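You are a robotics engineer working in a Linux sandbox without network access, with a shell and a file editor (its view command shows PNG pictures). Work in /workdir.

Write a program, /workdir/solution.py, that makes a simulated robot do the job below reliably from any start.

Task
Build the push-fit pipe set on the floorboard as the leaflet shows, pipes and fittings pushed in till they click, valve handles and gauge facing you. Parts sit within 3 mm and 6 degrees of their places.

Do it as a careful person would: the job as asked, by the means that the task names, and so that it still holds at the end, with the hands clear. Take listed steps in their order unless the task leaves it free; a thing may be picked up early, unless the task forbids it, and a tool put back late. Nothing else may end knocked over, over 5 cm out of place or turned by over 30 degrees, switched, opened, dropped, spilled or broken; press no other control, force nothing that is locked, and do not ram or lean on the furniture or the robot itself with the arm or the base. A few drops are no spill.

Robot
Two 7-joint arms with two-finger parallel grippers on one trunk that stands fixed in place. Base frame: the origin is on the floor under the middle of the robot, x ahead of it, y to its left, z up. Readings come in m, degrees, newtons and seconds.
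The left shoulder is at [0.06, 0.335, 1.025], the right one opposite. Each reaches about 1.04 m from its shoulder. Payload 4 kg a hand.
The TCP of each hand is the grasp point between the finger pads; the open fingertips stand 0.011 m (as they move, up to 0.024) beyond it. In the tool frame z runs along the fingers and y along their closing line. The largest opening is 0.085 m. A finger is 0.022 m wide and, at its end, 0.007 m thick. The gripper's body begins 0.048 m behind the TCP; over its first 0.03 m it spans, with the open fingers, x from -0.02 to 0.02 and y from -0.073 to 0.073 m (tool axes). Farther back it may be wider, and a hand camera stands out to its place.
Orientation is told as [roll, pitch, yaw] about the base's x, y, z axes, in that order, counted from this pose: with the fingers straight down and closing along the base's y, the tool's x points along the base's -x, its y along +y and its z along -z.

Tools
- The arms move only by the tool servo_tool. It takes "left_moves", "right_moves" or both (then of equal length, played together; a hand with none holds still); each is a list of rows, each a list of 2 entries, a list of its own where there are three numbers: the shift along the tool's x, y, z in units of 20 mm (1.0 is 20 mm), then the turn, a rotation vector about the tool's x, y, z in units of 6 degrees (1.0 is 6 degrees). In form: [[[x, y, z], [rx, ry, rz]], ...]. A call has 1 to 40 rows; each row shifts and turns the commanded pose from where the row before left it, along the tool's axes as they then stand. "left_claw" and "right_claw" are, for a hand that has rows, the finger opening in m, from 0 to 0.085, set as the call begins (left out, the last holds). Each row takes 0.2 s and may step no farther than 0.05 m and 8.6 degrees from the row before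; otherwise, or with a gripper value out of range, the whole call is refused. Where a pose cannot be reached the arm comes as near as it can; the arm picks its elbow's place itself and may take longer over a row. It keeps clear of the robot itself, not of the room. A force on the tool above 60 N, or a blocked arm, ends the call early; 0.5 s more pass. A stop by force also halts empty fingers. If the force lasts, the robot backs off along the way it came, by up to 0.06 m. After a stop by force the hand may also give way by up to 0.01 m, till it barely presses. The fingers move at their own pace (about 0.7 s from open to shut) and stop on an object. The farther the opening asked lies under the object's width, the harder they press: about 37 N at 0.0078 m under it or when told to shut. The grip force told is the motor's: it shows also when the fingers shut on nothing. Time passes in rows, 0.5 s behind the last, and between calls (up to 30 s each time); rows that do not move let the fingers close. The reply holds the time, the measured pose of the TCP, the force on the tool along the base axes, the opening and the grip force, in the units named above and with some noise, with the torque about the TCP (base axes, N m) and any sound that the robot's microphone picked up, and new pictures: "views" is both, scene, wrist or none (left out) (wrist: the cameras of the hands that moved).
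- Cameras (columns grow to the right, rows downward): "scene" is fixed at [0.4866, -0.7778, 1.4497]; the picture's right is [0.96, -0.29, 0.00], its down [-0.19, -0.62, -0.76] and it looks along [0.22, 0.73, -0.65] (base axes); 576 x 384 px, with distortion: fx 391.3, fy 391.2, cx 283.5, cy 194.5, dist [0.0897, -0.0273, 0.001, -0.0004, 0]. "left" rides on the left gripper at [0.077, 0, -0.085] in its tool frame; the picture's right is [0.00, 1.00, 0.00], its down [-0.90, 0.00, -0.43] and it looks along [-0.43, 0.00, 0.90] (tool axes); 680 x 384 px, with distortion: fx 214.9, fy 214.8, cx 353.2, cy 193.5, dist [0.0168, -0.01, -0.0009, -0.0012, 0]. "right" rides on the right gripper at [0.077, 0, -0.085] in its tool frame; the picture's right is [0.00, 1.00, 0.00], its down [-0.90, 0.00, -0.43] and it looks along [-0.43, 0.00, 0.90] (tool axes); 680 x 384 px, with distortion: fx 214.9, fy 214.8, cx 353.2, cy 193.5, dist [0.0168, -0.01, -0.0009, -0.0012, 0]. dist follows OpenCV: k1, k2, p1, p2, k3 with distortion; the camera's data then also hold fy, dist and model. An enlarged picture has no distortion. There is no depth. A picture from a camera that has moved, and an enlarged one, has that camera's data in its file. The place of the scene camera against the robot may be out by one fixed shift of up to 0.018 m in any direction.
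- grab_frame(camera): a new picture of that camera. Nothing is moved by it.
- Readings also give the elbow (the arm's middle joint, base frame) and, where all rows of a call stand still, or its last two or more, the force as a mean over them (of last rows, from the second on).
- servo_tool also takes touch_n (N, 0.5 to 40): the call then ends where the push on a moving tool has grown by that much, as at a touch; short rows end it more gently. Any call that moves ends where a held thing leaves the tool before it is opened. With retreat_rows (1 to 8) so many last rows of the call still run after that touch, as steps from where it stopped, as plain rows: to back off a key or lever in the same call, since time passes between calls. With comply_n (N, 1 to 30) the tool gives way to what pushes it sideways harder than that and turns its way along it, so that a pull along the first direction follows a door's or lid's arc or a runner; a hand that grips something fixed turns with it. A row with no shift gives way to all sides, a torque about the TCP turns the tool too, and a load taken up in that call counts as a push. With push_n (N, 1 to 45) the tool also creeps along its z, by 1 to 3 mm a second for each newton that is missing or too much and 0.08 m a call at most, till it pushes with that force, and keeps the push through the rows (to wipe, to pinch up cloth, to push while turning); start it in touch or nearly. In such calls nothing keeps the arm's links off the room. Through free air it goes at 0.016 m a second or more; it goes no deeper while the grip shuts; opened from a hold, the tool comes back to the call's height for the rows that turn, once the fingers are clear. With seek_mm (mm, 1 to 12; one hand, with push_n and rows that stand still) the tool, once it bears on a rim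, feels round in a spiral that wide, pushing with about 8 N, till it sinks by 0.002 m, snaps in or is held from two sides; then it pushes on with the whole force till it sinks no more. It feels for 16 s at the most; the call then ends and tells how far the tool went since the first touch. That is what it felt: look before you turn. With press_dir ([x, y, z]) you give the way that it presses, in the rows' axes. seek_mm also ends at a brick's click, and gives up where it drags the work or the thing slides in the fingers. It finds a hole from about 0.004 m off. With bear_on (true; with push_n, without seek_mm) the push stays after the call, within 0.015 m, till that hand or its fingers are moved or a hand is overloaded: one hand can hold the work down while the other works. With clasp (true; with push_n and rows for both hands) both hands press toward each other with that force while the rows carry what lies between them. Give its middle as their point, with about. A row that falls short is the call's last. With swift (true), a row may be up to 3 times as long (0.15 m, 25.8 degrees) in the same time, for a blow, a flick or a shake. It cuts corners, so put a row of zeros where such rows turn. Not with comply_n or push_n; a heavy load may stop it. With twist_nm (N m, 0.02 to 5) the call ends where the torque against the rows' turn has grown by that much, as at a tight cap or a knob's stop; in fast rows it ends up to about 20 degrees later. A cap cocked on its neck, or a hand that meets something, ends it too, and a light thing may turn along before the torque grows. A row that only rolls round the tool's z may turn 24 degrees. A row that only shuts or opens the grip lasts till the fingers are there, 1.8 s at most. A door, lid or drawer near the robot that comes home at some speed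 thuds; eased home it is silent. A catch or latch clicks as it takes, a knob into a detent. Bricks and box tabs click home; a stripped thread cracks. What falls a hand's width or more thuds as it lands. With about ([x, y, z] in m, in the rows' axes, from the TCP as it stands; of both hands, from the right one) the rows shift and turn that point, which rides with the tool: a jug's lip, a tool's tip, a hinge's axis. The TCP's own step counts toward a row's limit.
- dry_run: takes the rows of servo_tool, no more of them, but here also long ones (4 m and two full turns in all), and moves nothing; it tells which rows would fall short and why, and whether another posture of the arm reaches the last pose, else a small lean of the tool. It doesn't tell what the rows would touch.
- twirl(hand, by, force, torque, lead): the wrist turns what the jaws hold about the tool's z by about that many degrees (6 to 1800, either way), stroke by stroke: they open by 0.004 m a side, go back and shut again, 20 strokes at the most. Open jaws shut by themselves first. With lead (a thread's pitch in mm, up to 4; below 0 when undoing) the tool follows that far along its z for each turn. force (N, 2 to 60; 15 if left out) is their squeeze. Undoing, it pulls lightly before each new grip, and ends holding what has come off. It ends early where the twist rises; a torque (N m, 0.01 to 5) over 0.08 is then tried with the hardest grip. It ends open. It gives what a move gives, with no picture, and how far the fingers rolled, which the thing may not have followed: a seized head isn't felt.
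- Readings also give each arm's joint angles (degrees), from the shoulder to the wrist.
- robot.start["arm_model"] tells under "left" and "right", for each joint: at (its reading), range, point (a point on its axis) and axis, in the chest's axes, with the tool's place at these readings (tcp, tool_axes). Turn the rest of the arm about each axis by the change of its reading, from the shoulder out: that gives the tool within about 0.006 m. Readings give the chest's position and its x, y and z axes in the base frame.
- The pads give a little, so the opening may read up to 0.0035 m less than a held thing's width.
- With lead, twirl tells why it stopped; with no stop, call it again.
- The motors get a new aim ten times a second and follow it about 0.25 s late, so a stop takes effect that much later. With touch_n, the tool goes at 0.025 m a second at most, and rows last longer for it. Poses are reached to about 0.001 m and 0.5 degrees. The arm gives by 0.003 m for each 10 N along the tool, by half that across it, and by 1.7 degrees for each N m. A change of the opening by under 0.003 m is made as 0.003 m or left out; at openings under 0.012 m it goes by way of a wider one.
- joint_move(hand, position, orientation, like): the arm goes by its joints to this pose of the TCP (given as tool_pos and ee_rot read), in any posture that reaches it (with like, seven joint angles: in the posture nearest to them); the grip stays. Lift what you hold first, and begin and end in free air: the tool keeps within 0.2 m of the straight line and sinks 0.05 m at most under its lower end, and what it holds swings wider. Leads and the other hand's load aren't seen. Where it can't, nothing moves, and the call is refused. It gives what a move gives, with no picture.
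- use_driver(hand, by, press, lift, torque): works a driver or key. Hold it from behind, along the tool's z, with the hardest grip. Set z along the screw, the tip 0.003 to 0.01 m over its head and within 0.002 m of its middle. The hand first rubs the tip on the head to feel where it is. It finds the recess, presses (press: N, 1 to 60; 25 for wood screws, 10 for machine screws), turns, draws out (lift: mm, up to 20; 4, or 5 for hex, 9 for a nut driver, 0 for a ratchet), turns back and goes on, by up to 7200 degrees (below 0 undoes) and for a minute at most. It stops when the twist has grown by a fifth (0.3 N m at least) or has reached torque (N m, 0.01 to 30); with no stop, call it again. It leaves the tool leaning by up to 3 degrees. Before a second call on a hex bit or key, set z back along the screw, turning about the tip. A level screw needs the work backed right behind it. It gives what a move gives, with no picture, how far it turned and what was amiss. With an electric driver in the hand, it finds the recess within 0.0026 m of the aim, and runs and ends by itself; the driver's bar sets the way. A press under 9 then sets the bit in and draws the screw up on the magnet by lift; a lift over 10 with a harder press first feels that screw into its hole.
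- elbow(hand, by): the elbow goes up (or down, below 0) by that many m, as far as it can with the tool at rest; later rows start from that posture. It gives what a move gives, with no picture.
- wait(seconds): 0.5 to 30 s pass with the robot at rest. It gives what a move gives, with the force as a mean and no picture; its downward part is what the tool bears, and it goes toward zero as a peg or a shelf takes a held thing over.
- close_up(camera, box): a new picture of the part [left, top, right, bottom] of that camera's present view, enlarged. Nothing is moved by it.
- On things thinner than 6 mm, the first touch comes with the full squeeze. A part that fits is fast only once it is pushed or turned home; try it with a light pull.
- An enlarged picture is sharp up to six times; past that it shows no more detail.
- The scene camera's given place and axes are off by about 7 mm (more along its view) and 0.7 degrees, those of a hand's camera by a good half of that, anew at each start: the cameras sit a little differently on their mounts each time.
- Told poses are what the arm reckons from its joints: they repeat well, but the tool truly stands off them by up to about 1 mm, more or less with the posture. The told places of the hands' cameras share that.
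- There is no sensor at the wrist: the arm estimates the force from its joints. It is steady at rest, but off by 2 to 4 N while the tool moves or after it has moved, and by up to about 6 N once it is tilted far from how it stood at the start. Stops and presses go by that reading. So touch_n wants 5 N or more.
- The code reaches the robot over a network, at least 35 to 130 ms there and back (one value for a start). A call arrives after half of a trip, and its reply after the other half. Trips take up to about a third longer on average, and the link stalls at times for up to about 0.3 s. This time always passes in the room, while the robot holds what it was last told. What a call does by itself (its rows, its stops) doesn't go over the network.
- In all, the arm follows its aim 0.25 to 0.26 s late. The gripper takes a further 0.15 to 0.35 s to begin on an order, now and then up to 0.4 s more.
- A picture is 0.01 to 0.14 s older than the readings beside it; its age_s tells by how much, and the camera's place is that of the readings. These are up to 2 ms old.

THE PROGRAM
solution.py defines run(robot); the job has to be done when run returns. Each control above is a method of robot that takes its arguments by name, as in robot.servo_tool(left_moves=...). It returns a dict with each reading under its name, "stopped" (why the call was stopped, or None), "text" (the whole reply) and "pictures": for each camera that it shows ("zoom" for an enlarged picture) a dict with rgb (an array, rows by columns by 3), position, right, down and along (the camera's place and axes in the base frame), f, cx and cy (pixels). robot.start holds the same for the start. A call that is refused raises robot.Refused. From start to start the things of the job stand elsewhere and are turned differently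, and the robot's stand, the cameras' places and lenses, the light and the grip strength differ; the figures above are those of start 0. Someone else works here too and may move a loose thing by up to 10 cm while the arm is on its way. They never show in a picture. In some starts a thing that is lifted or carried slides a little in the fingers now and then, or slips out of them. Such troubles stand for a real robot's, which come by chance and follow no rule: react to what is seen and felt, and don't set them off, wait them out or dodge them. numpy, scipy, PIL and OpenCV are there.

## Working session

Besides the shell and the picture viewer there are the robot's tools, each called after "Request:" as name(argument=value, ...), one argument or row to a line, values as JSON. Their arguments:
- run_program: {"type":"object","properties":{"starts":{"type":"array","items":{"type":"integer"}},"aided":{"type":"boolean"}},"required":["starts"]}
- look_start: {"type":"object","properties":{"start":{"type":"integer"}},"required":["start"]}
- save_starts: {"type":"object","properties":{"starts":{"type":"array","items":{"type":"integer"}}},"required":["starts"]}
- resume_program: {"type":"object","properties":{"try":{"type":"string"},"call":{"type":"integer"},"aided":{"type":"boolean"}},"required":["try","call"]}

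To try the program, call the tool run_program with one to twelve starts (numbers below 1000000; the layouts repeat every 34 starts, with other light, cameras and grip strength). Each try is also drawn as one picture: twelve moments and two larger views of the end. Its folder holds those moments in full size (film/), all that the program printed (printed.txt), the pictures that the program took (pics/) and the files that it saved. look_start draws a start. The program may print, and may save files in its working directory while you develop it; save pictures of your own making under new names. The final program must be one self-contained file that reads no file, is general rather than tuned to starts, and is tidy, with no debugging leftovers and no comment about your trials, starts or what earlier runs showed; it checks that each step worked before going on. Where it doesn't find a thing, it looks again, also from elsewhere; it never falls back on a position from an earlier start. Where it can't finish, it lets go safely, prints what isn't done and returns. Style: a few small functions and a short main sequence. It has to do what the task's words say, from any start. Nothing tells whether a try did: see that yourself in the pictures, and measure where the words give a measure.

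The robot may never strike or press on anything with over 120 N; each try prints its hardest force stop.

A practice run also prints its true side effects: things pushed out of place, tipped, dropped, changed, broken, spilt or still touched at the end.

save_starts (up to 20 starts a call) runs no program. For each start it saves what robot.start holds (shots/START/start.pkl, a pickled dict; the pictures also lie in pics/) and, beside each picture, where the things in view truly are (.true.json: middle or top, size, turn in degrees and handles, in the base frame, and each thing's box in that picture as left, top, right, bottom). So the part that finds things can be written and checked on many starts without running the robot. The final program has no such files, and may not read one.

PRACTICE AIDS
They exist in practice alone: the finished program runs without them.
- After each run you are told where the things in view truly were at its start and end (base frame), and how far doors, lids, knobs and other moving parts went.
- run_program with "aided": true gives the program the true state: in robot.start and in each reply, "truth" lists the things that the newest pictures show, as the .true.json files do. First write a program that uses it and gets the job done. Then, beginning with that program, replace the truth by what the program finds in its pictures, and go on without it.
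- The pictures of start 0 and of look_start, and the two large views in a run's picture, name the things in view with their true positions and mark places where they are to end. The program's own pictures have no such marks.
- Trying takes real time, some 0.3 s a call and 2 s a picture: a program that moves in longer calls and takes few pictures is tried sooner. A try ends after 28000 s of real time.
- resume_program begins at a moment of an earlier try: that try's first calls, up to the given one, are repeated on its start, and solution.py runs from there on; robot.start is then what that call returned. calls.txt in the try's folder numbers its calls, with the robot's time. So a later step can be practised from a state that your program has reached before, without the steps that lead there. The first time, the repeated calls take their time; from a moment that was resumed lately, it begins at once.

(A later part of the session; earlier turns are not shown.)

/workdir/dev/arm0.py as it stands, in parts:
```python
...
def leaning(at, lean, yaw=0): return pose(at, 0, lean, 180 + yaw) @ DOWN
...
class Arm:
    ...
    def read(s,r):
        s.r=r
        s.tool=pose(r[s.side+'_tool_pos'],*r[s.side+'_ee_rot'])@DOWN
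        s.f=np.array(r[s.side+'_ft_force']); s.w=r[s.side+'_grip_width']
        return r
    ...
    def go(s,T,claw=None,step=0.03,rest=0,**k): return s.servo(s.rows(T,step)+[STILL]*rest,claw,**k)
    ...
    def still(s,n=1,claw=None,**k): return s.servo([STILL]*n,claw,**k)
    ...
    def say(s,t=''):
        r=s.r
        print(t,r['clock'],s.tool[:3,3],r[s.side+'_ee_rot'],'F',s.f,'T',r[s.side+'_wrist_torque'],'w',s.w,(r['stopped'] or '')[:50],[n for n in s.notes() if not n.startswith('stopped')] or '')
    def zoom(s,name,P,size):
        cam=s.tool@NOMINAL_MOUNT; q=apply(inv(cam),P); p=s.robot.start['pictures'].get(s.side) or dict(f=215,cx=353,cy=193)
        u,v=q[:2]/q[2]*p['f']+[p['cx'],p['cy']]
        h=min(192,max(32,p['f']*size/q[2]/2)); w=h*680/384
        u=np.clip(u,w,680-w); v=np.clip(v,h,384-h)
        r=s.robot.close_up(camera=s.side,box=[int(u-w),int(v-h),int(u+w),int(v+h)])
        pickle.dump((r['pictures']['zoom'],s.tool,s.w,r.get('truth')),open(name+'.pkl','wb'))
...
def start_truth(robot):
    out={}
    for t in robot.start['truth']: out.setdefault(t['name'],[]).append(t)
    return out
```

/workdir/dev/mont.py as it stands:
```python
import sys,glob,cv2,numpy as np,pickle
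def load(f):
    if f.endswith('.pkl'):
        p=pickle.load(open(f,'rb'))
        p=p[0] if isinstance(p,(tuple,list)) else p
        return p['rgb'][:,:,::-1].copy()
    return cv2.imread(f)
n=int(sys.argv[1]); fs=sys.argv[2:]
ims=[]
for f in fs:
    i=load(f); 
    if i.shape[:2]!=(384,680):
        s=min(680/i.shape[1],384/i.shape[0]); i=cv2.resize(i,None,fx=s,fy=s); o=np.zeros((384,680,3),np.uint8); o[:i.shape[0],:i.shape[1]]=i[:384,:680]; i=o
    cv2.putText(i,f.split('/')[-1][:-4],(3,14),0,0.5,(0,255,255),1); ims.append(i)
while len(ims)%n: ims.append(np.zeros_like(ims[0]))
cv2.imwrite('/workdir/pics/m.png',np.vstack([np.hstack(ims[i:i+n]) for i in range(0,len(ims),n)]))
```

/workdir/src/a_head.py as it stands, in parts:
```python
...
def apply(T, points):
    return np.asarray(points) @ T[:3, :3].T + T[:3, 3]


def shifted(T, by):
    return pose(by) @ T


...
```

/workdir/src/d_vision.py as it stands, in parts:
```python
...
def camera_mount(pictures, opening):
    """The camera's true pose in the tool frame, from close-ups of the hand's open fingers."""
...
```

Request:
resume_program(
  try="014_start1",
  call=266,
  aided=true,
)

```text
start 1: the program ran to its end; ended at 665 s after 139 calls; force stops 0; side effects: none; picture: runs/015_start1/film.png
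truly, at the start (base frame, m): thin pipe collar middle [0.724, 0.35, 0.745], turned -92.0 degrees; thin pipe insert middle [0.642, 0.267, 0.762], turned -90.0 degrees; wide pipe collar middle [0.607, -0.241, 0.745], turned -116.0 degrees; wide pipe insert middle [0.698, 0.197, 0.762], turned -90.0 degrees; wide pipe collar middle [0.604, 0.325, 0.745], turned -92.0 degrees; wide pipe insert middle [0.698, 0.267, 0.762], turned -90.0 degrees; thin pipe collar middle [0.624, -0.323, 0.745], turned -84.0 degrees; thin pipe insert middle [0.642, 0.197, 0.762], turned -90.0 degrees; thin red pipe middle [0.775, 0.225, 0.79], turned -90.0 degrees; push-fit stop end middle [0.567, -0.338, 0.755], turned -64.0 degrees; wide red pipe middle [0.835, 0.315, 0.802], turned -90.0 degrees; red service valve middle [0.709, -0.34, 0.776], turned -64.0 degrees; wide blue pipe middle [0.835, 0.225, 0.802], turned -90.0 degrees; blue service valve middle [0.785, -0.175, 0.776], turned -104.0 degrees; thin blue pipe middle [0.775, 0.315, 0.79], turned -90.0 degrees; push-fit stop end middle [0.745, -0.46, 0.755], turned -70.0 degrees
truly, at the end (base frame, m): thin pipe collar middle [0.705, 0.088, 0.803], turned -92.0 degrees; wide pipe collar middle [0.705, -0.073, 0.803], turned -115.0 degrees; wide pipe insert middle [0.705, 0.013, 0.864], turned -89.0 degrees; wide pipe collar middle [0.705, 0.012, 0.803], turned -92.0 degrees; thin pipe collar middle [0.705, -0.148, 0.803], turned -84.0 degrees; thin pipe insert middle [0.643, 0.194, 0.763], turned -91.0 degrees; thin red pipe middle [0.705, 0.088, 0.808], turned -90.0 degrees; push-fit stop end middle [0.705, 0.088, 0.85], turned -64.0 degrees; wide red pipe middle [0.705, 0.013, 0.82], turned -90.0 degrees; red service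 valve middle [0.698, 0.013, 0.891], turned -90.0 degrees; wide blue pipe middle [0.705, -0.073, 0.82], turned -91.0 degrees; blue service valve middle [0.698, -0.073, 0.891], turned -91.0 degrees; thin blue pipe middle [0.705, -0.148, 0.808], turned -90.0 degrees; push-fit stop end middle [0.705, -0.148, 0.85], turned -70.0 degrees; copper test loop middle [0.687, -0.031, 0.969], turned -90.0 degrees
 w 0.0547  
  up 657.3 [ 0.6711 -0.0325  1.0335] [0.9, 26.3, -179.6] F [ 0.2 -3.2 -0.2] T [0.58, 0.0, 0.2] w 0.0547  
[{'name': 'thin pipe collar', 'centre': [0.705, 0.088, 0.803], 'size': [0.041, 0.041, 0.011], 'yaw': -92.0, 'tilt': 0, 'foot_top_z': [0.798, 0.809]}, {'name': 'thin pipe insert', 'centre': [0.705, 0.088, 0.84], 'size': [0.014, 0.014, 0.028], 'yaw': -90.0, 'tilt': 0, 'foot_top_z': [0.826, 0.855]}, {'name': 'wide pipe collar', 'centre': [0.705, -0.073, 0.803], 'size': [0.048, 0.048, 0.011], 'yaw': -115.0, 'tilt': 0, 'foot_top_z': [0.798, 0.809]}, {'name': 'wide pipe insert', 'centre': [0.705, 0.013, 0.864], 'size': [0.021, 0.021, 0.028], 'yaw': -89.0, 'tilt': 0, 'foot_top_z': [0.85, 0.879]}, {'name': 'wide pipe collar', 'centre': [0.705, 0.012, 0.803], 'size': [0.048, 0.048, 0.011], 'yaw': -92.0, 'tilt': 0, 'foot_top_z': [0.798, 0.809]}, {'name': 'wide pipe insert', 'centre': [0.705, -0.073, 0.864], 'size': [0.021, 0.021, 0.028], 'yaw': -91.0, 'tilt': 0, 'foot_top_z': [0.85, 0.879]}, {'name': 'thin pipe collar', 'centre': [0.705, -0.148, 0.803], 'size': [0.041, 0.041, 0.011], 'yaw': -84.0, 'tilt': 0, 'foot_top_z': [0.798, 0.809]}, {'name': 'thin pipe insert', 'centre': [0.643, 0.194, 0.763], 'size': [0.014, 0.014, 0.028], 'yaw': -91.0, 'tilt': 23, 'foot_top_z': [0.746, 0.779]}, {'name': 'thin red pipe', 'centre': [0.705, 0.088, 0.808], 'size': [0.015, 0.015, 0.088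], 'yaw': -90.0, 'tilt': 0, 'foot_top_z': [0.764, 0.852]}, {'name': 'push-fit stop end', 'centre': [0.705, 0.088, 0.85], 'size': [0.028, 0.028, 0.031], 'yaw': -64.0, 'tilt': 0, 'foot_top_z': [0.835, 0.866]}, {'name': 'wide red pipe', 'centre': [0.705, 0.013, 0.82], 'size': [0.022, 0.022, 0.112], 'yaw': -90.0, 'tilt': 0, 'foot_top_z': [0.764, 0.876]}, {'name': 'red service valve', 'centre': [0.698, 0.013, 0.891], 'size': [0.035, 0.049, 0.072], 'yaw': -90.0, 'tilt': 0, 'foot_top_z': [0.855, 0.927]}, {'name': 'wide blue pipe', 'centre': [0.705, -0.073, 0.82], 'size': [0.022, 0.022, 0.112], 'yaw': -91.0, 'tilt': 0, 'foot_top_z': [0.764, 0.876]}, {'name': 'blue service valve', 'centre': [0.698, -0.073, 0.891], 'size': [0.035, 0.049, 0.072], 'yaw': -91.0, 'tilt': 0, 'foot_top_z': [0.855, 0.927]}, {'name': 'thin blue pipe', 'centre': [0.705, -0.148, 0.808], 'size': [0.015, 0.015, 0.088], 'yaw': -90.0, 'tilt': 0, 'foot_top_z': [0.764, 0.852]}, {'name': 'push-fit stop end', 'centre': [0.705, -0.148, 0.85], 'size': [0.028, 0.028, 0.031], 'yaw': -70.0, 'tilt': 0, 'foot_top_z': [0.835, 0.866]}]
```

```bash
cd /workdir; d=$(ls -d runs/* | tail -1); sed -e 's/ T \[[^]]*\]//' $d/printed.txt | cut -c1-200 | head -70;  python3 dev/mont.py 3 $d/{v,vh,vv,g,gh,end,end1,end2}.pkl
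```

```text
  grip 483.9 [ 0.6338 -0.2759  0.768 ] [0.1, 25.3, -180.0] F [ 0.3 -2.8  0.4] w 0.028  
   tol ((1.5, 0), [0.7, 0.1, -12.3], False) [-0.5 -2.9 -0.2]
   tol ((-2, 0), [-1.0, -0.4, -12.1], False) [ 3.  -2.   1.3]
   tol ((0, 2.5), [0.3, 1.5, -3.6], True) [-0.2 -2.8  1.7]
   tol ((3, 0), [1.5, 0.1, -3.5], True) [-1.3 -3.   1.6]
  touch [  0.2469   0.1756 -15.6886] 517.9 [0.7031 0.088  0.8643] [-0.4, 25.3, 179.8] F [-0.8 -1.9  1.5] w 0.028 stopped in row 8 (right hand): the force on the to 
  push [705.2379  88.1528 834.9459] 520.4 [0.7027 0.0878 0.8629] [-0.8, 26.1, 179.7] F [-3.6 -4.9 27.7] w 0.028  ['heard: snap']
  relax [704.9908  87.7789 835.0312] 522.0 [0.7026 0.0876 0.863 ] [-0.4, 25.8, 179.9] F [ 1.9 -0.1  3.8] w 0.028  
  open 523.5 [0.7025 0.0878 0.8629] [-0.3, 25.7, 180.0] F [-0.1 -1.5 -0.2] w 0.0396  
  up 524.6 [0.7014 0.0853 0.9097] [-0.3, 25.5, 179.6] F [ 0.9 -1.4 -0.7] w 0.0396  
[([0.705, 0.088, 0.85], 0, -64.0)]
[([0.709, -0.34, 0.776], 0, -64.0)]
  grip 537.5 [ 0.7134 -0.3376  0.8107] [0.2, 25.3, -153.7] F [-0.7 -2.2  0.7] w 0.0349  
   tol ((1.5, 0), [1.0, 0.0, -12.0], False) [-0.1 -1.9  1.2]
   tol ((-2, 0), [-0.8, -0.4, -11.7], False) [ 2.3 -2.5  0.3]
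   tol ((0, 2.5), [0.1, 0.4, -12.4], False) [ 1.2 -6.   0.1]
   tol ((3, 0), [1.1, -0.7, -12.5], False) [-1.7 -1.4  0.7]
  touch [  0.3222  -0.3037 -18.8964] 570.4 [0.7032 0.0127 0.9271] [0.0, 25.1, 179.9] F [ 0.1 -1.7  2.5] w 0.0349 stopped in row 8 (right hand): the force on the to 
  push [705.69    12.7764 855.9165] 573.0 [0.7032 0.0131 0.9259] [0.3, 25.4, -179.7] F [-2.9 -3.1 26.6] w 0.0349  ['heard: snap']
  relax [704.6228  12.783  855.604 ] 574.5 [0.7025 0.013  0.9256] [0.2, 25.1, -179.8] F [4.7 0.4 1.7] w 0.0349  
  open 575.7 [0.7011 0.0114 0.9248] [0.4, 24.7, 179.8] F [-0.1 -2.5 -0.4] w 0.0476  
  up 576.6 [0.701  0.0113 0.9746] [0.4, 24.6, 179.7] F [ 0.1 -2.9 -1.2] w 0.0476  
[([0.698, 0.013, 0.891], 0, -90.0)]
  grip 584.4 [ 0.7896 -0.1755  0.8128] [-0.1, 24.5, 165.6] F [ 0.1 -2.2  4.4] w 0.0349  
  touch [ -0.6794  -0.244  -17.2956] 593.9 [ 0.7022 -0.0729  0.9287] [0.3, 25.1, 179.8] F [-1.2 -1.4 -0.2] w 0.0349 stopped in row 8 (right hand): the force on the to 
  push [705.543  -73.4066 857.4128] 596.5 [ 0.7011 -0.0736  0.9273] [-0.2, 27.0, 179.6] F [-1.3 -3.5 25.7] w 0.0349  ['heard: snap']
  relax [704.7984 -73.4171 857.4974] 598.0 [ 0.7006 -0.0735  0.9274] [-0.1, 26.8, 179.6] F [ 4.6 -1.8  1.4] w 0.0349  
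  open 599.8 [ 0.7007 -0.0734  0.9273] [0.0, 26.7, 179.6] F [ 0.5 -3.3 -0.6] w 0.0468  
  up 600.8 [ 0.6983 -0.0754  0.9738] [-0.4, 26.0, 179.5] F [-0.7 -3.4 -1.7] w 0.0468  
[([0.698, -0.073, 0.891], 0, -91.0)]
gauge 0.9294974496895089
  grip 617.3 [ 0.8177 -0.3302  0.839 ] [-0.4, 24.9, 179.6] F [-0.3 -2.5  1.5] w 0.0428  
   tol ((1.5, 0), [2.1, -0.3, -0.4], True) [ 1.4 -2.8  0.4]
   tol ((-2, 0), [-1.3, -1.2, -1.3], True) [-1.2 -2.6 -0.3]
   tol ((0, 2.5), [0.5, 2.6, -0.3], True) [-0.5 -1.7  0.1]
  touch [ 0.8617  0.6805 -0.792 ] 645.3 [ 0.7037 -0.0299  1.0207] [-0.4, 25.1, 179.8] F [-0.5 -3.7  0. ] w 0.0428 stopped in row 4 (right hand): the force on the to 
  push [713.2385 -28.7403 924.5263] 647.9 [ 0.7053 -0.0297  1.0162] [-0.7, 28.7, 179.5] F [-4.  -4.6 34. ] w 0.0424  
  push [702.3828 -26.3085 910.4568] 650.5 [ 0.6946 -0.0293  1.0021] [-2.1, 28.6, 179.3] F [-6.3 -3.  34.2] w 0.0452  
  push [684.7888 -29.4877 898.3785] 653.0 [ 0.6743 -0.0298  0.9898] [-0.2, 30.3, -179.9] F [-12.3  -1.3  35.6] w 0.0472  
  relax [676.4295 -30.2715 892.6017] 654.8 [ 0.6717 -0.0297  0.9845] [0.4, 26.7, -179.8] F [2.7 1.4 0.4] w 0.0468  
  open 656.3 [ 0.6721 -0.0301  0.9856] [0.2, 26.6, -180.0] F [ 0.1 -3.1  1.9] w 0.0547  
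  up 657.3 [ 0.6711 -0.0325  1.0335] [0.9, 26.3, -179.6] F [ 0.2 -3.2 -0.2] w 0.0547  
[{'name': 'thin pipe collar', 'centre': [0.705, 0.088, 0.803], 'size': [0.041, 0.041, 0.011], 'yaw': -92.0, 'tilt': 0, 'foot_top_z': [0.798, 0.809]}, {'name': 'thin pipe insert', 'centre': [0.705, 0.0
```

View /workdir/pics/m.png

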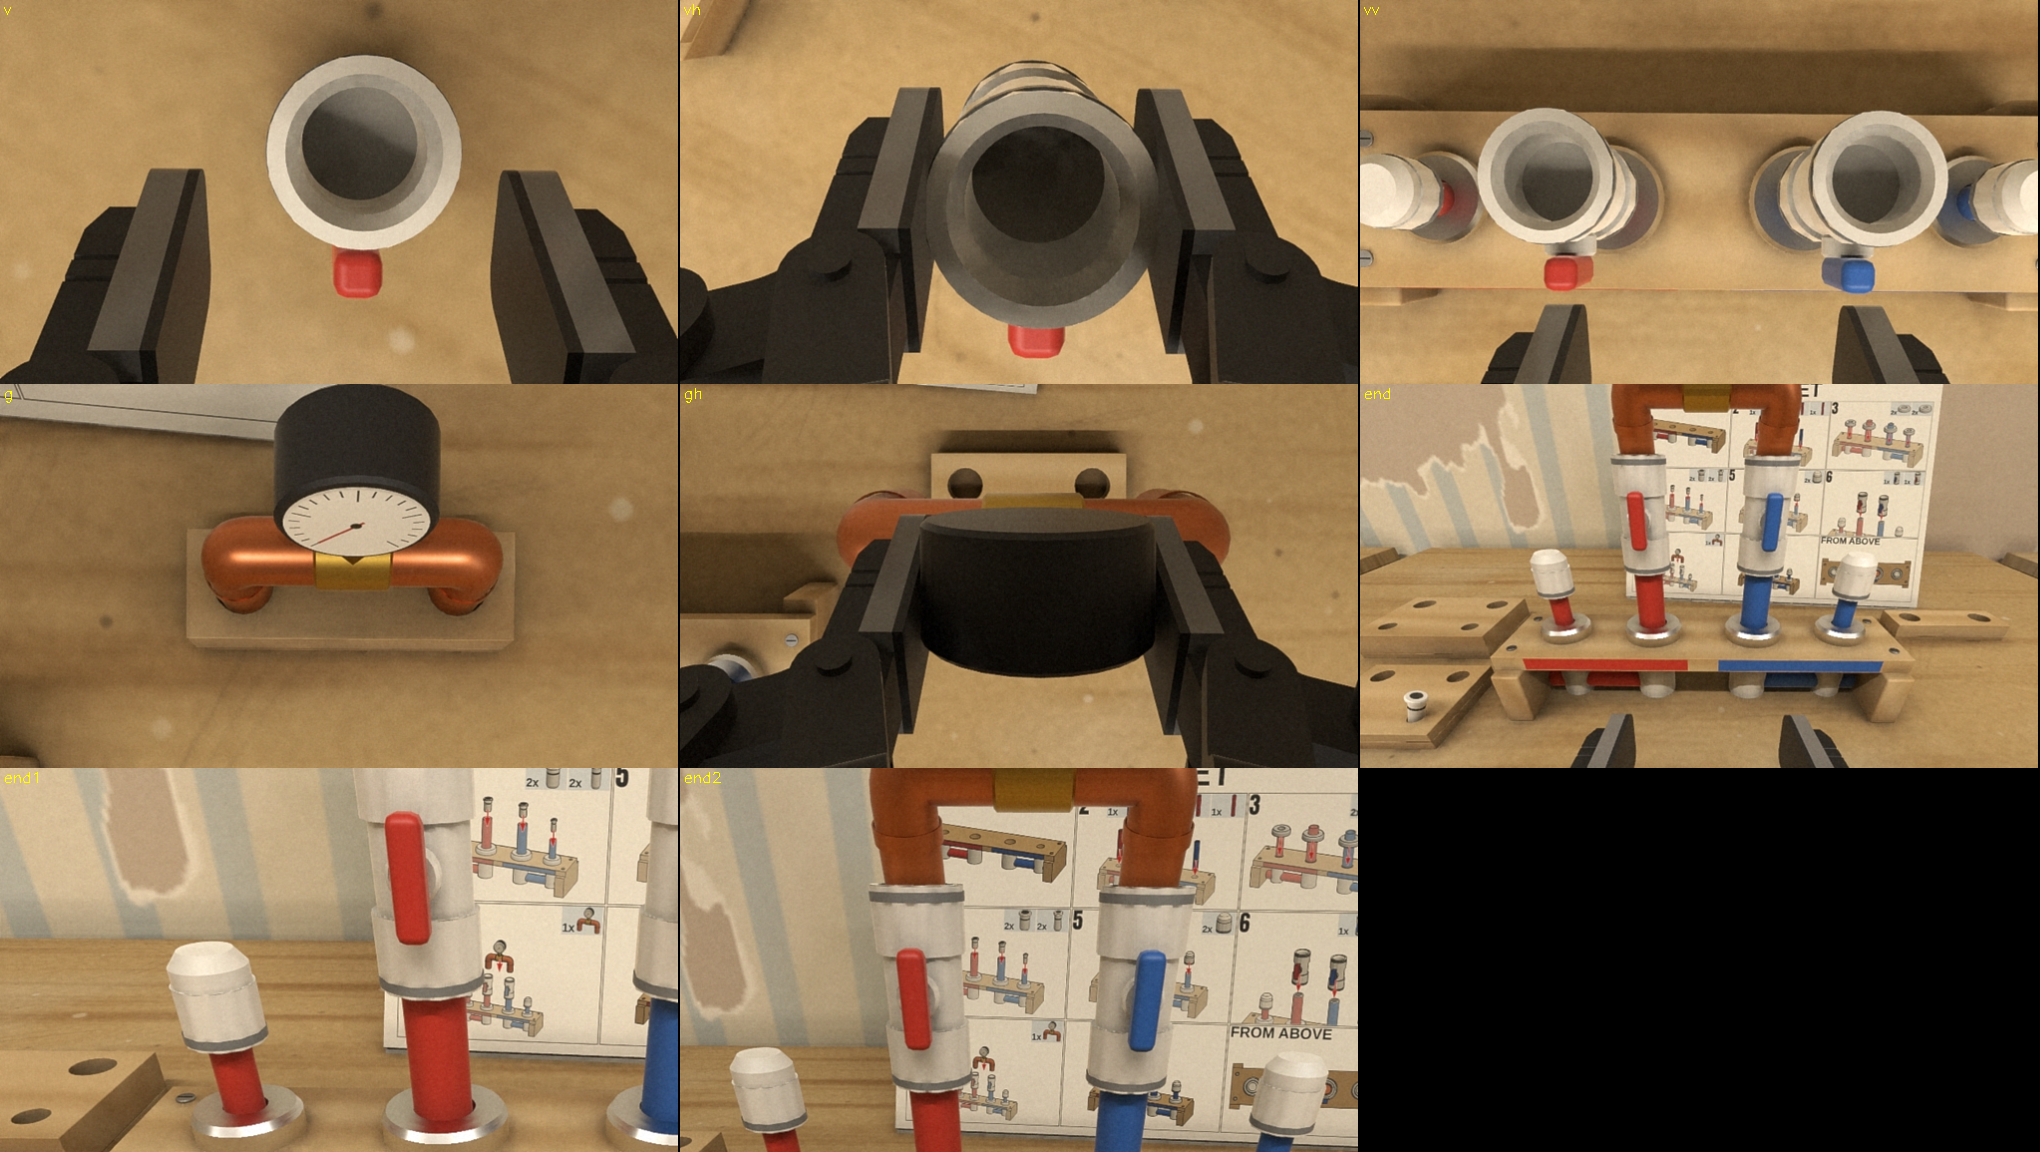

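```bash
cd /workdir; python3 dev/mont.py 2 runs/012_start9/{gauge,valve,stop,tins,wins,tcol}.pkl; cat dev/t1.py
```

```text
exec(open('/workdir/dev/lib.py').read())
M={}
for st in (0,5,9):
    for side in ('left','right'):
        ps=[ld(f'runs/010_start{st}/{side}_{k}.pkl')[0] for k in ('full','f0','f1')]
        t=time.time(); s,m=camera_mount(ps,0.0852); M[st,side]=m
        print(st,side,round(s,2),show(inv(NOMINAL_MOUNT)@m),round(time.time()-t,2),ps[0]['f'])
pickle.dump(M,open('dev/mounts.pkl','wb'))
```

View /workdir/pics/m.png

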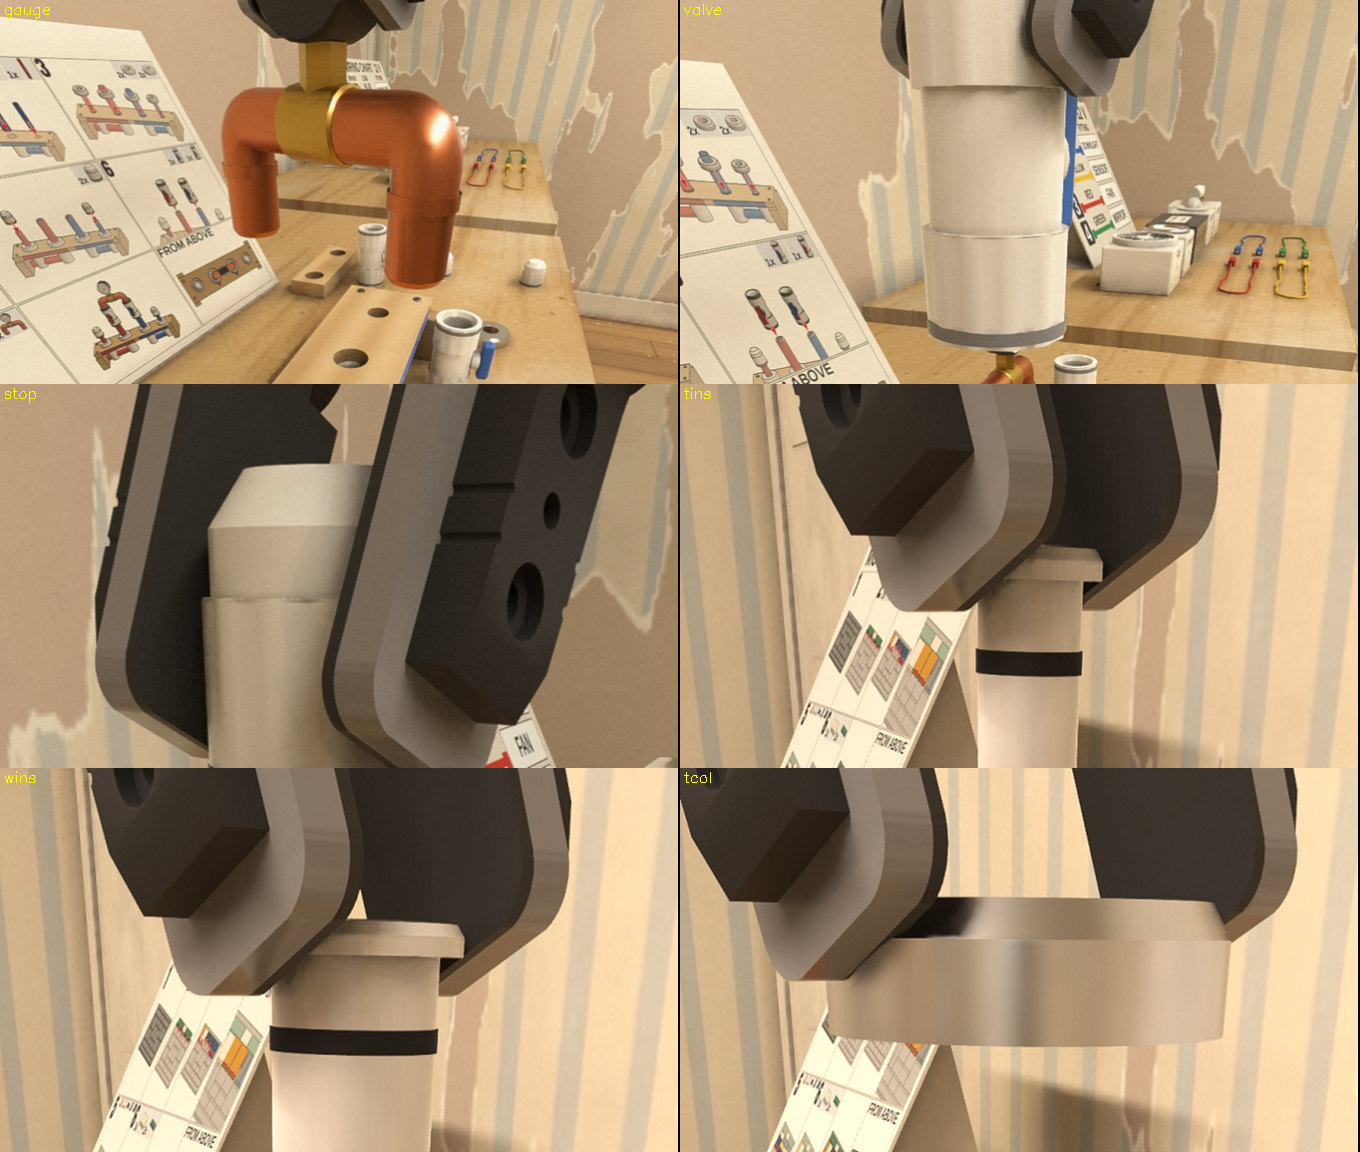

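```bash
cd /workdir && python3 - <<'EOF'
import pickle
for n in ('end','end2','gh','g'):
    p=pickle.load(open(f'runs/015_start1/{n}.pkl','rb'))
    print([t for t in (p[3] or []) if 'loop' in t['name']])
s=pickle.load(open('shots/0/start.pkl','rb'))
print(s.keys()); print([j['range'] for j in s['arm_model']['left']['joints']] if 'joints' in s['arm_model']['left'] else s['arm_model']['left'])
EOF
cat > dev/e10.py <<'EOF'
def calib(A):
    ps=[A.robot.close_up(camera=A.side,box=b)['pictures']['zoom'] for b in ([0,0,680,384],[200,215,370,311],[336,215,506,311])]
    s,A.mount=camera_mount(ps,A.w); print('mount',s); pickle.dump(A.mount,open(A.side+'_mount.pk','wb'))
def run(robot):
    L=Arm(robot,'left'); R=Arm(robot,'right'); tr=start_truth(robot)
    L.read(robot.joint_move(hand='left',position=[0.6,0.3,1.0],orientation=[0,25,180]))
    R.read(robot.joint_move(hand='right',position=[0.6,-0.35,1.0],orientation=[0,25,180]))
    for A in (L,R): A.still(2); calib(A); A.zoom(A.side+'_wide',[0.6,0,0.74],2)
    def near(n,sg): return np.array(min([t for t in tr[n] if t['centre'][1]*sg>0],key=lambda t:t['centre'][0])['centre'])
    for A,sg,things in ((L,1,[('tpipe',near('thin red pipe',1)+[0,0,0.015],0.08),('wpipe',near('wide blue pipe',1)+[0,0,0.015],0.1),('tins',np.array([0.642,0.267,0.768]),0.05),('wins',np.array([0.698,0.267,0.768]),0.05),('tcol',near('thin pipe collar',1),0.06),('wcol',near('wide pipe collar',1),0.065),('hole0',np.array([0.705,0.05,0.79]),0.1)]),
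            (R,-1,[('stop',near('push-fit stop end',-1),0.05),('valve',near('red service valve',-1),0.1),('loop',np.array([0.82,-0.33,0.8]),0.14),('hole3',np.array([0.705,-0.11,0.79]),0.1)])):
        for name,P,size in things:
            for i,(th,ps,d) in enumerate([(25,0,0.19),(45,0,0.19),(65,0,0.22),(55,50,0.21),(55,-50,0.21)]):
                T=leaning((0,0,0),th,ps); cam=T@A.mount
                if name=='loop': d+=0.04
                T=shifted(T,P-apply(cam,[0,-0.05*d,d]))
                T[2,3]=max(T[2,3],0.89 if P[0]>0.75 else 0.86 if 'hole' not in name else 0.85)
                A.go(shifted(A.tool,[0,0,max(0,0.9-A.tool[2,3])])) if i==0 else None
                A.go(T,rest=2,step=0.04)
                if A.r['stopped']: A.say(name)
                A.zoom('%s_%d'%(name,i),P,size)
        A.go(leaning((0.55,0.4*sg,1.0),25))
EOF
cat src/a_head.py src/b_models.py src/d_vision.py dev/arm0.py dev/e10.py > solution.py
```

```text
[]
[]
[]
[]
dict_keys(['stopped', 'text', 'clock', 'left_tool_pos', 'left_ee_rot', 'left_ft_force', 'left_wrist_torque', 'left_grip_width', 'left_finger_force', 'left_joint angles', 'left_elbow', 'right_tool_pos', 'right_ee_rot', 'right_ft_force', 'right_wrist_torque', 'right_grip_width', 'right_finger_force', 'right_joint angles', 'right_elbow', 'chest position', 'chest axes', 'pictures', 'arm_model'])
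{'at': [4.36, 32.85, -33.46, 73.42, 17.77, 78.79, 143.07], 'range': [[-175.0, 175.0], [-126.0, 126.0], [-175.0, 175.0], [2.0, 145.0], [-175.0, 175.0], [-117.0, 117.0], [-175.0, 175.0]], 'point': [[0.06, 0.33, -0.1284], [0.0604, 0.3354, 0.0], [0.1747, 0.333, 0.1767], [0.2851, 0.3193, 0.3554], [0.4452, 0.1913, 0.3169], [0.5281, 0.1287, 0.2963], [0.5281, 0.1286, 0.1289]], 'axis': [[0.0, 0.0, -1.0], [0.0759, 0.9971, 0.0], [0.5408, -0.0412, 0.8401], [0.5252, 0.7967, -0.2991], [0.784, -0.5897, -0.1939], [0.6012, 0.7991, 0.0003], [0.0006, -0.0001, -1.0]], 'slides': [False, False, False, False, False, False, False], 'tcp': [0.5282, 0.1285, -0.0132], 'tool_axes': [[-1.0, 0.0005, -0.0006], [0.0005, 1.0, -0.0001], [0.0006, -0.0001, -1.0]]}
```

Request:
run_program(
  starts=[2,7],
  aided=true,
)

```text
start 2: the program ran to its end; ended at 183 s after 135 calls; force stops 0; side effects: none; picture: runs/016_start2/film.png
truly, at the start (base frame, m): thin pipe collar middle [0.698, 0.351, 0.745], turned -57.0 degrees; thin pipe insert middle [0.642, 0.267, 0.762], turned -90.0 degrees; wide pipe collar middle [0.578, -0.237, 0.745], turned -116.0 degrees; wide pipe insert middle [0.698, 0.197, 0.762], turned -90.0 degrees; wide pipe collar middle [0.555, 0.379, 0.745], turned -88.0 degrees; wide pipe insert middle [0.698, 0.267, 0.762], turned -90.0 degrees; thin pipe collar middle [0.624, -0.37, 0.745], turned -98.0 degrees; thin pipe insert middle [0.642, 0.197, 0.762], turned -90.0 degrees; thin red pipe middle [0.775, 0.225, 0.79], turned -90.0 degrees; push-fit stop end middle [0.556, -0.351, 0.755], turned -89.0 degrees; wide red pipe middle [0.835, 0.315, 0.802], turned -90.0 degrees; red service valve middle [0.762, -0.318, 0.776], turned -78.0 degrees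; wide blue pipe middle [0.835, 0.225, 0.802], turned -90.0 degrees; blue service valve middle [0.772, -0.162, 0.776], turned -87.0 degrees; thin blue pipe middle [0.775, 0.315, 0.79], turned -90.0 degrees; push-fit stop end middle [0.687, -0.3, 0.755], turned -61.0 degrees
truly, at the end (base frame, m): thin pipe collar middle [0.698, 0.351, 0.745], turned -57.0 degrees; thin pipe insert middle [0.642, 0.267, 0.762], turned -90.0 degrees; wide pipe collar middle [0.578, -0.237, 0.745], turned -116.0 degrees; wide pipe insert middle [0.698, 0.197, 0.762], turned -90.0 degrees; wide pipe collar middle [0.555, 0.379, 0.745], turned -88.0 degrees; wide pipe insert middle [0.698, 0.267, 0.762], turned -90.0 degrees; thin pipe collar middle [0.624, -0.37, 0.745], turned -98.0 degrees; thin pipe insert middle [0.642, 0.197, 0.762], turned -90.0 degrees; thin red pipe middle [0.775, 0.225, 0.79], turned -90.0 degrees; push-fit stop end middle [0.556, -0.351, 0.755], turned -89.0 degrees; wide red pipe middle [0.835, 0.315, 0.802], turned -90.0 degrees; red service valve middle [0.762, -0.318, 0.776], turned -78.0 degrees; wide blue pipe middle [0.835, 0.225, 0.802], turned -90.0 degrees; blue service valve middle [0.772, -0.162, 0.776], turned -87.0 degrees; thin blue pipe middle [0.775, 0.315, 0.79], turned -90.0 degrees; push-fit stop end middle [0.687, -0.3, 0.755], turned -61.0 degrees
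mount 0.9932911674488476
mount 0.988837045996926

start 7: the program ran to its end; ended at 178 s after 135 calls; force stops 0; side effects: none; picture: runs/016_start7/film.png
truly, at the start (base frame, m): thin pipe collar middle [0.683, 0.325, 0.745], turned -93.0 degrees; thin pipe insert middle [0.642, 0.267, 0.762], turned -90.0 degrees; wide pipe collar middle [0.597, -0.259, 0.745], turned -65.0 degrees; wide pipe insert middle [0.698, 0.197, 0.762], turned -90.0 degrees; wide pipe collar middle [0.565, 0.368, 0.745], turned -81.0 degrees; wide pipe insert middle [0.698, 0.267, 0.762], turned -90.0 degrees; thin pipe collar middle [0.734, -0.239, 0.745], turned -85.0 degrees; thin pipe insert middle [0.642, 0.197, 0.762], turned -90.0 degrees; thin red pipe middle [0.775, 0.225, 0.79], turned -90.0 degrees; push-fit stop end middle [0.624, -0.391, 0.755], turned -103.0 degrees; wide red pipe middle [0.835, 0.315, 0.802], turned -90.0 degrees; red service valve middle [0.745, -0.328, 0.776], turned -108.0 degrees; wide blue pipe middle [0.835, 0.225, 0.802], turned -90.0 degrees; blue service valve middle [0.806, -0.17, 0.776], turned -86.0 degrees; thin blue pipe middle [0.775, 0.315, 0.79], turned -90.0 degrees; push-fit stop end middle [0.766, -0.425, 0.755], turned -85.0 degrees
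truly, at the end (base frame, m): thin pipe collar middle [0.683, 0.325, 0.745], turned -93.0 degrees; thin pipe insert middle [0.642, 0.267, 0.762], turned -90.0 degrees; wide pipe collar middle [0.597, -0.259, 0.745], turned -65.0 degrees; wide pipe insert middle [0.698, 0.197, 0.762], turned -90.0 degrees; wide pipe collar middle [0.565, 0.368, 0.745], turned -81.0 degrees; wide pipe insert middle [0.698, 0.267, 0.762], turned -90.0 degrees; thin pipe collar middle [0.734, -0.239, 0.745], turned -85.0 degrees; thin pipe insert middle [0.642, 0.197, 0.762], turned -90.0 degrees; thin red pipe middle [0.775, 0.225, 0.79], turned -90.0 degrees; push-fit stop end middle [0.624, -0.391, 0.755], turned -103.0 degrees; wide red pipe middle [0.835, 0.315, 0.802], turned -90.0 degrees; red service valve middle [0.745, -0.328, 0.776], turned -108.0 degrees; wide blue pipe middle [0.835, 0.225, 0.802], turned -90.0 degrees; blue service valve middle [0.806, -0.17, 0.776], turned -86.0 degrees; thin blue pipe middle [0.775, 0.315, 0.79], turned -90.0 degrees; push-fit stop end middle [0.766, -0.425, 0.755], turned -85.0 degrees
mount 0.9926185370828163
mount 0.9831264064415246
```

```bash
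cd /workdir; ls -d runs/* | tail -2; d=$(ls -d runs/* | tail -1); python3 dev/mont.py 5 $d/{loop,valve,stop,wcol,hole0}_?.pkl; python3 -c "
import cv2;i=cv2.imread('pics/m.png');cv2.imwrite('pics/m.png',cv2.resize(i,None,fx=0.58,fy=0.58,interpolation=cv2.INTER_AREA))"
```

```text
runs/016_start2
runs/016_start7
```

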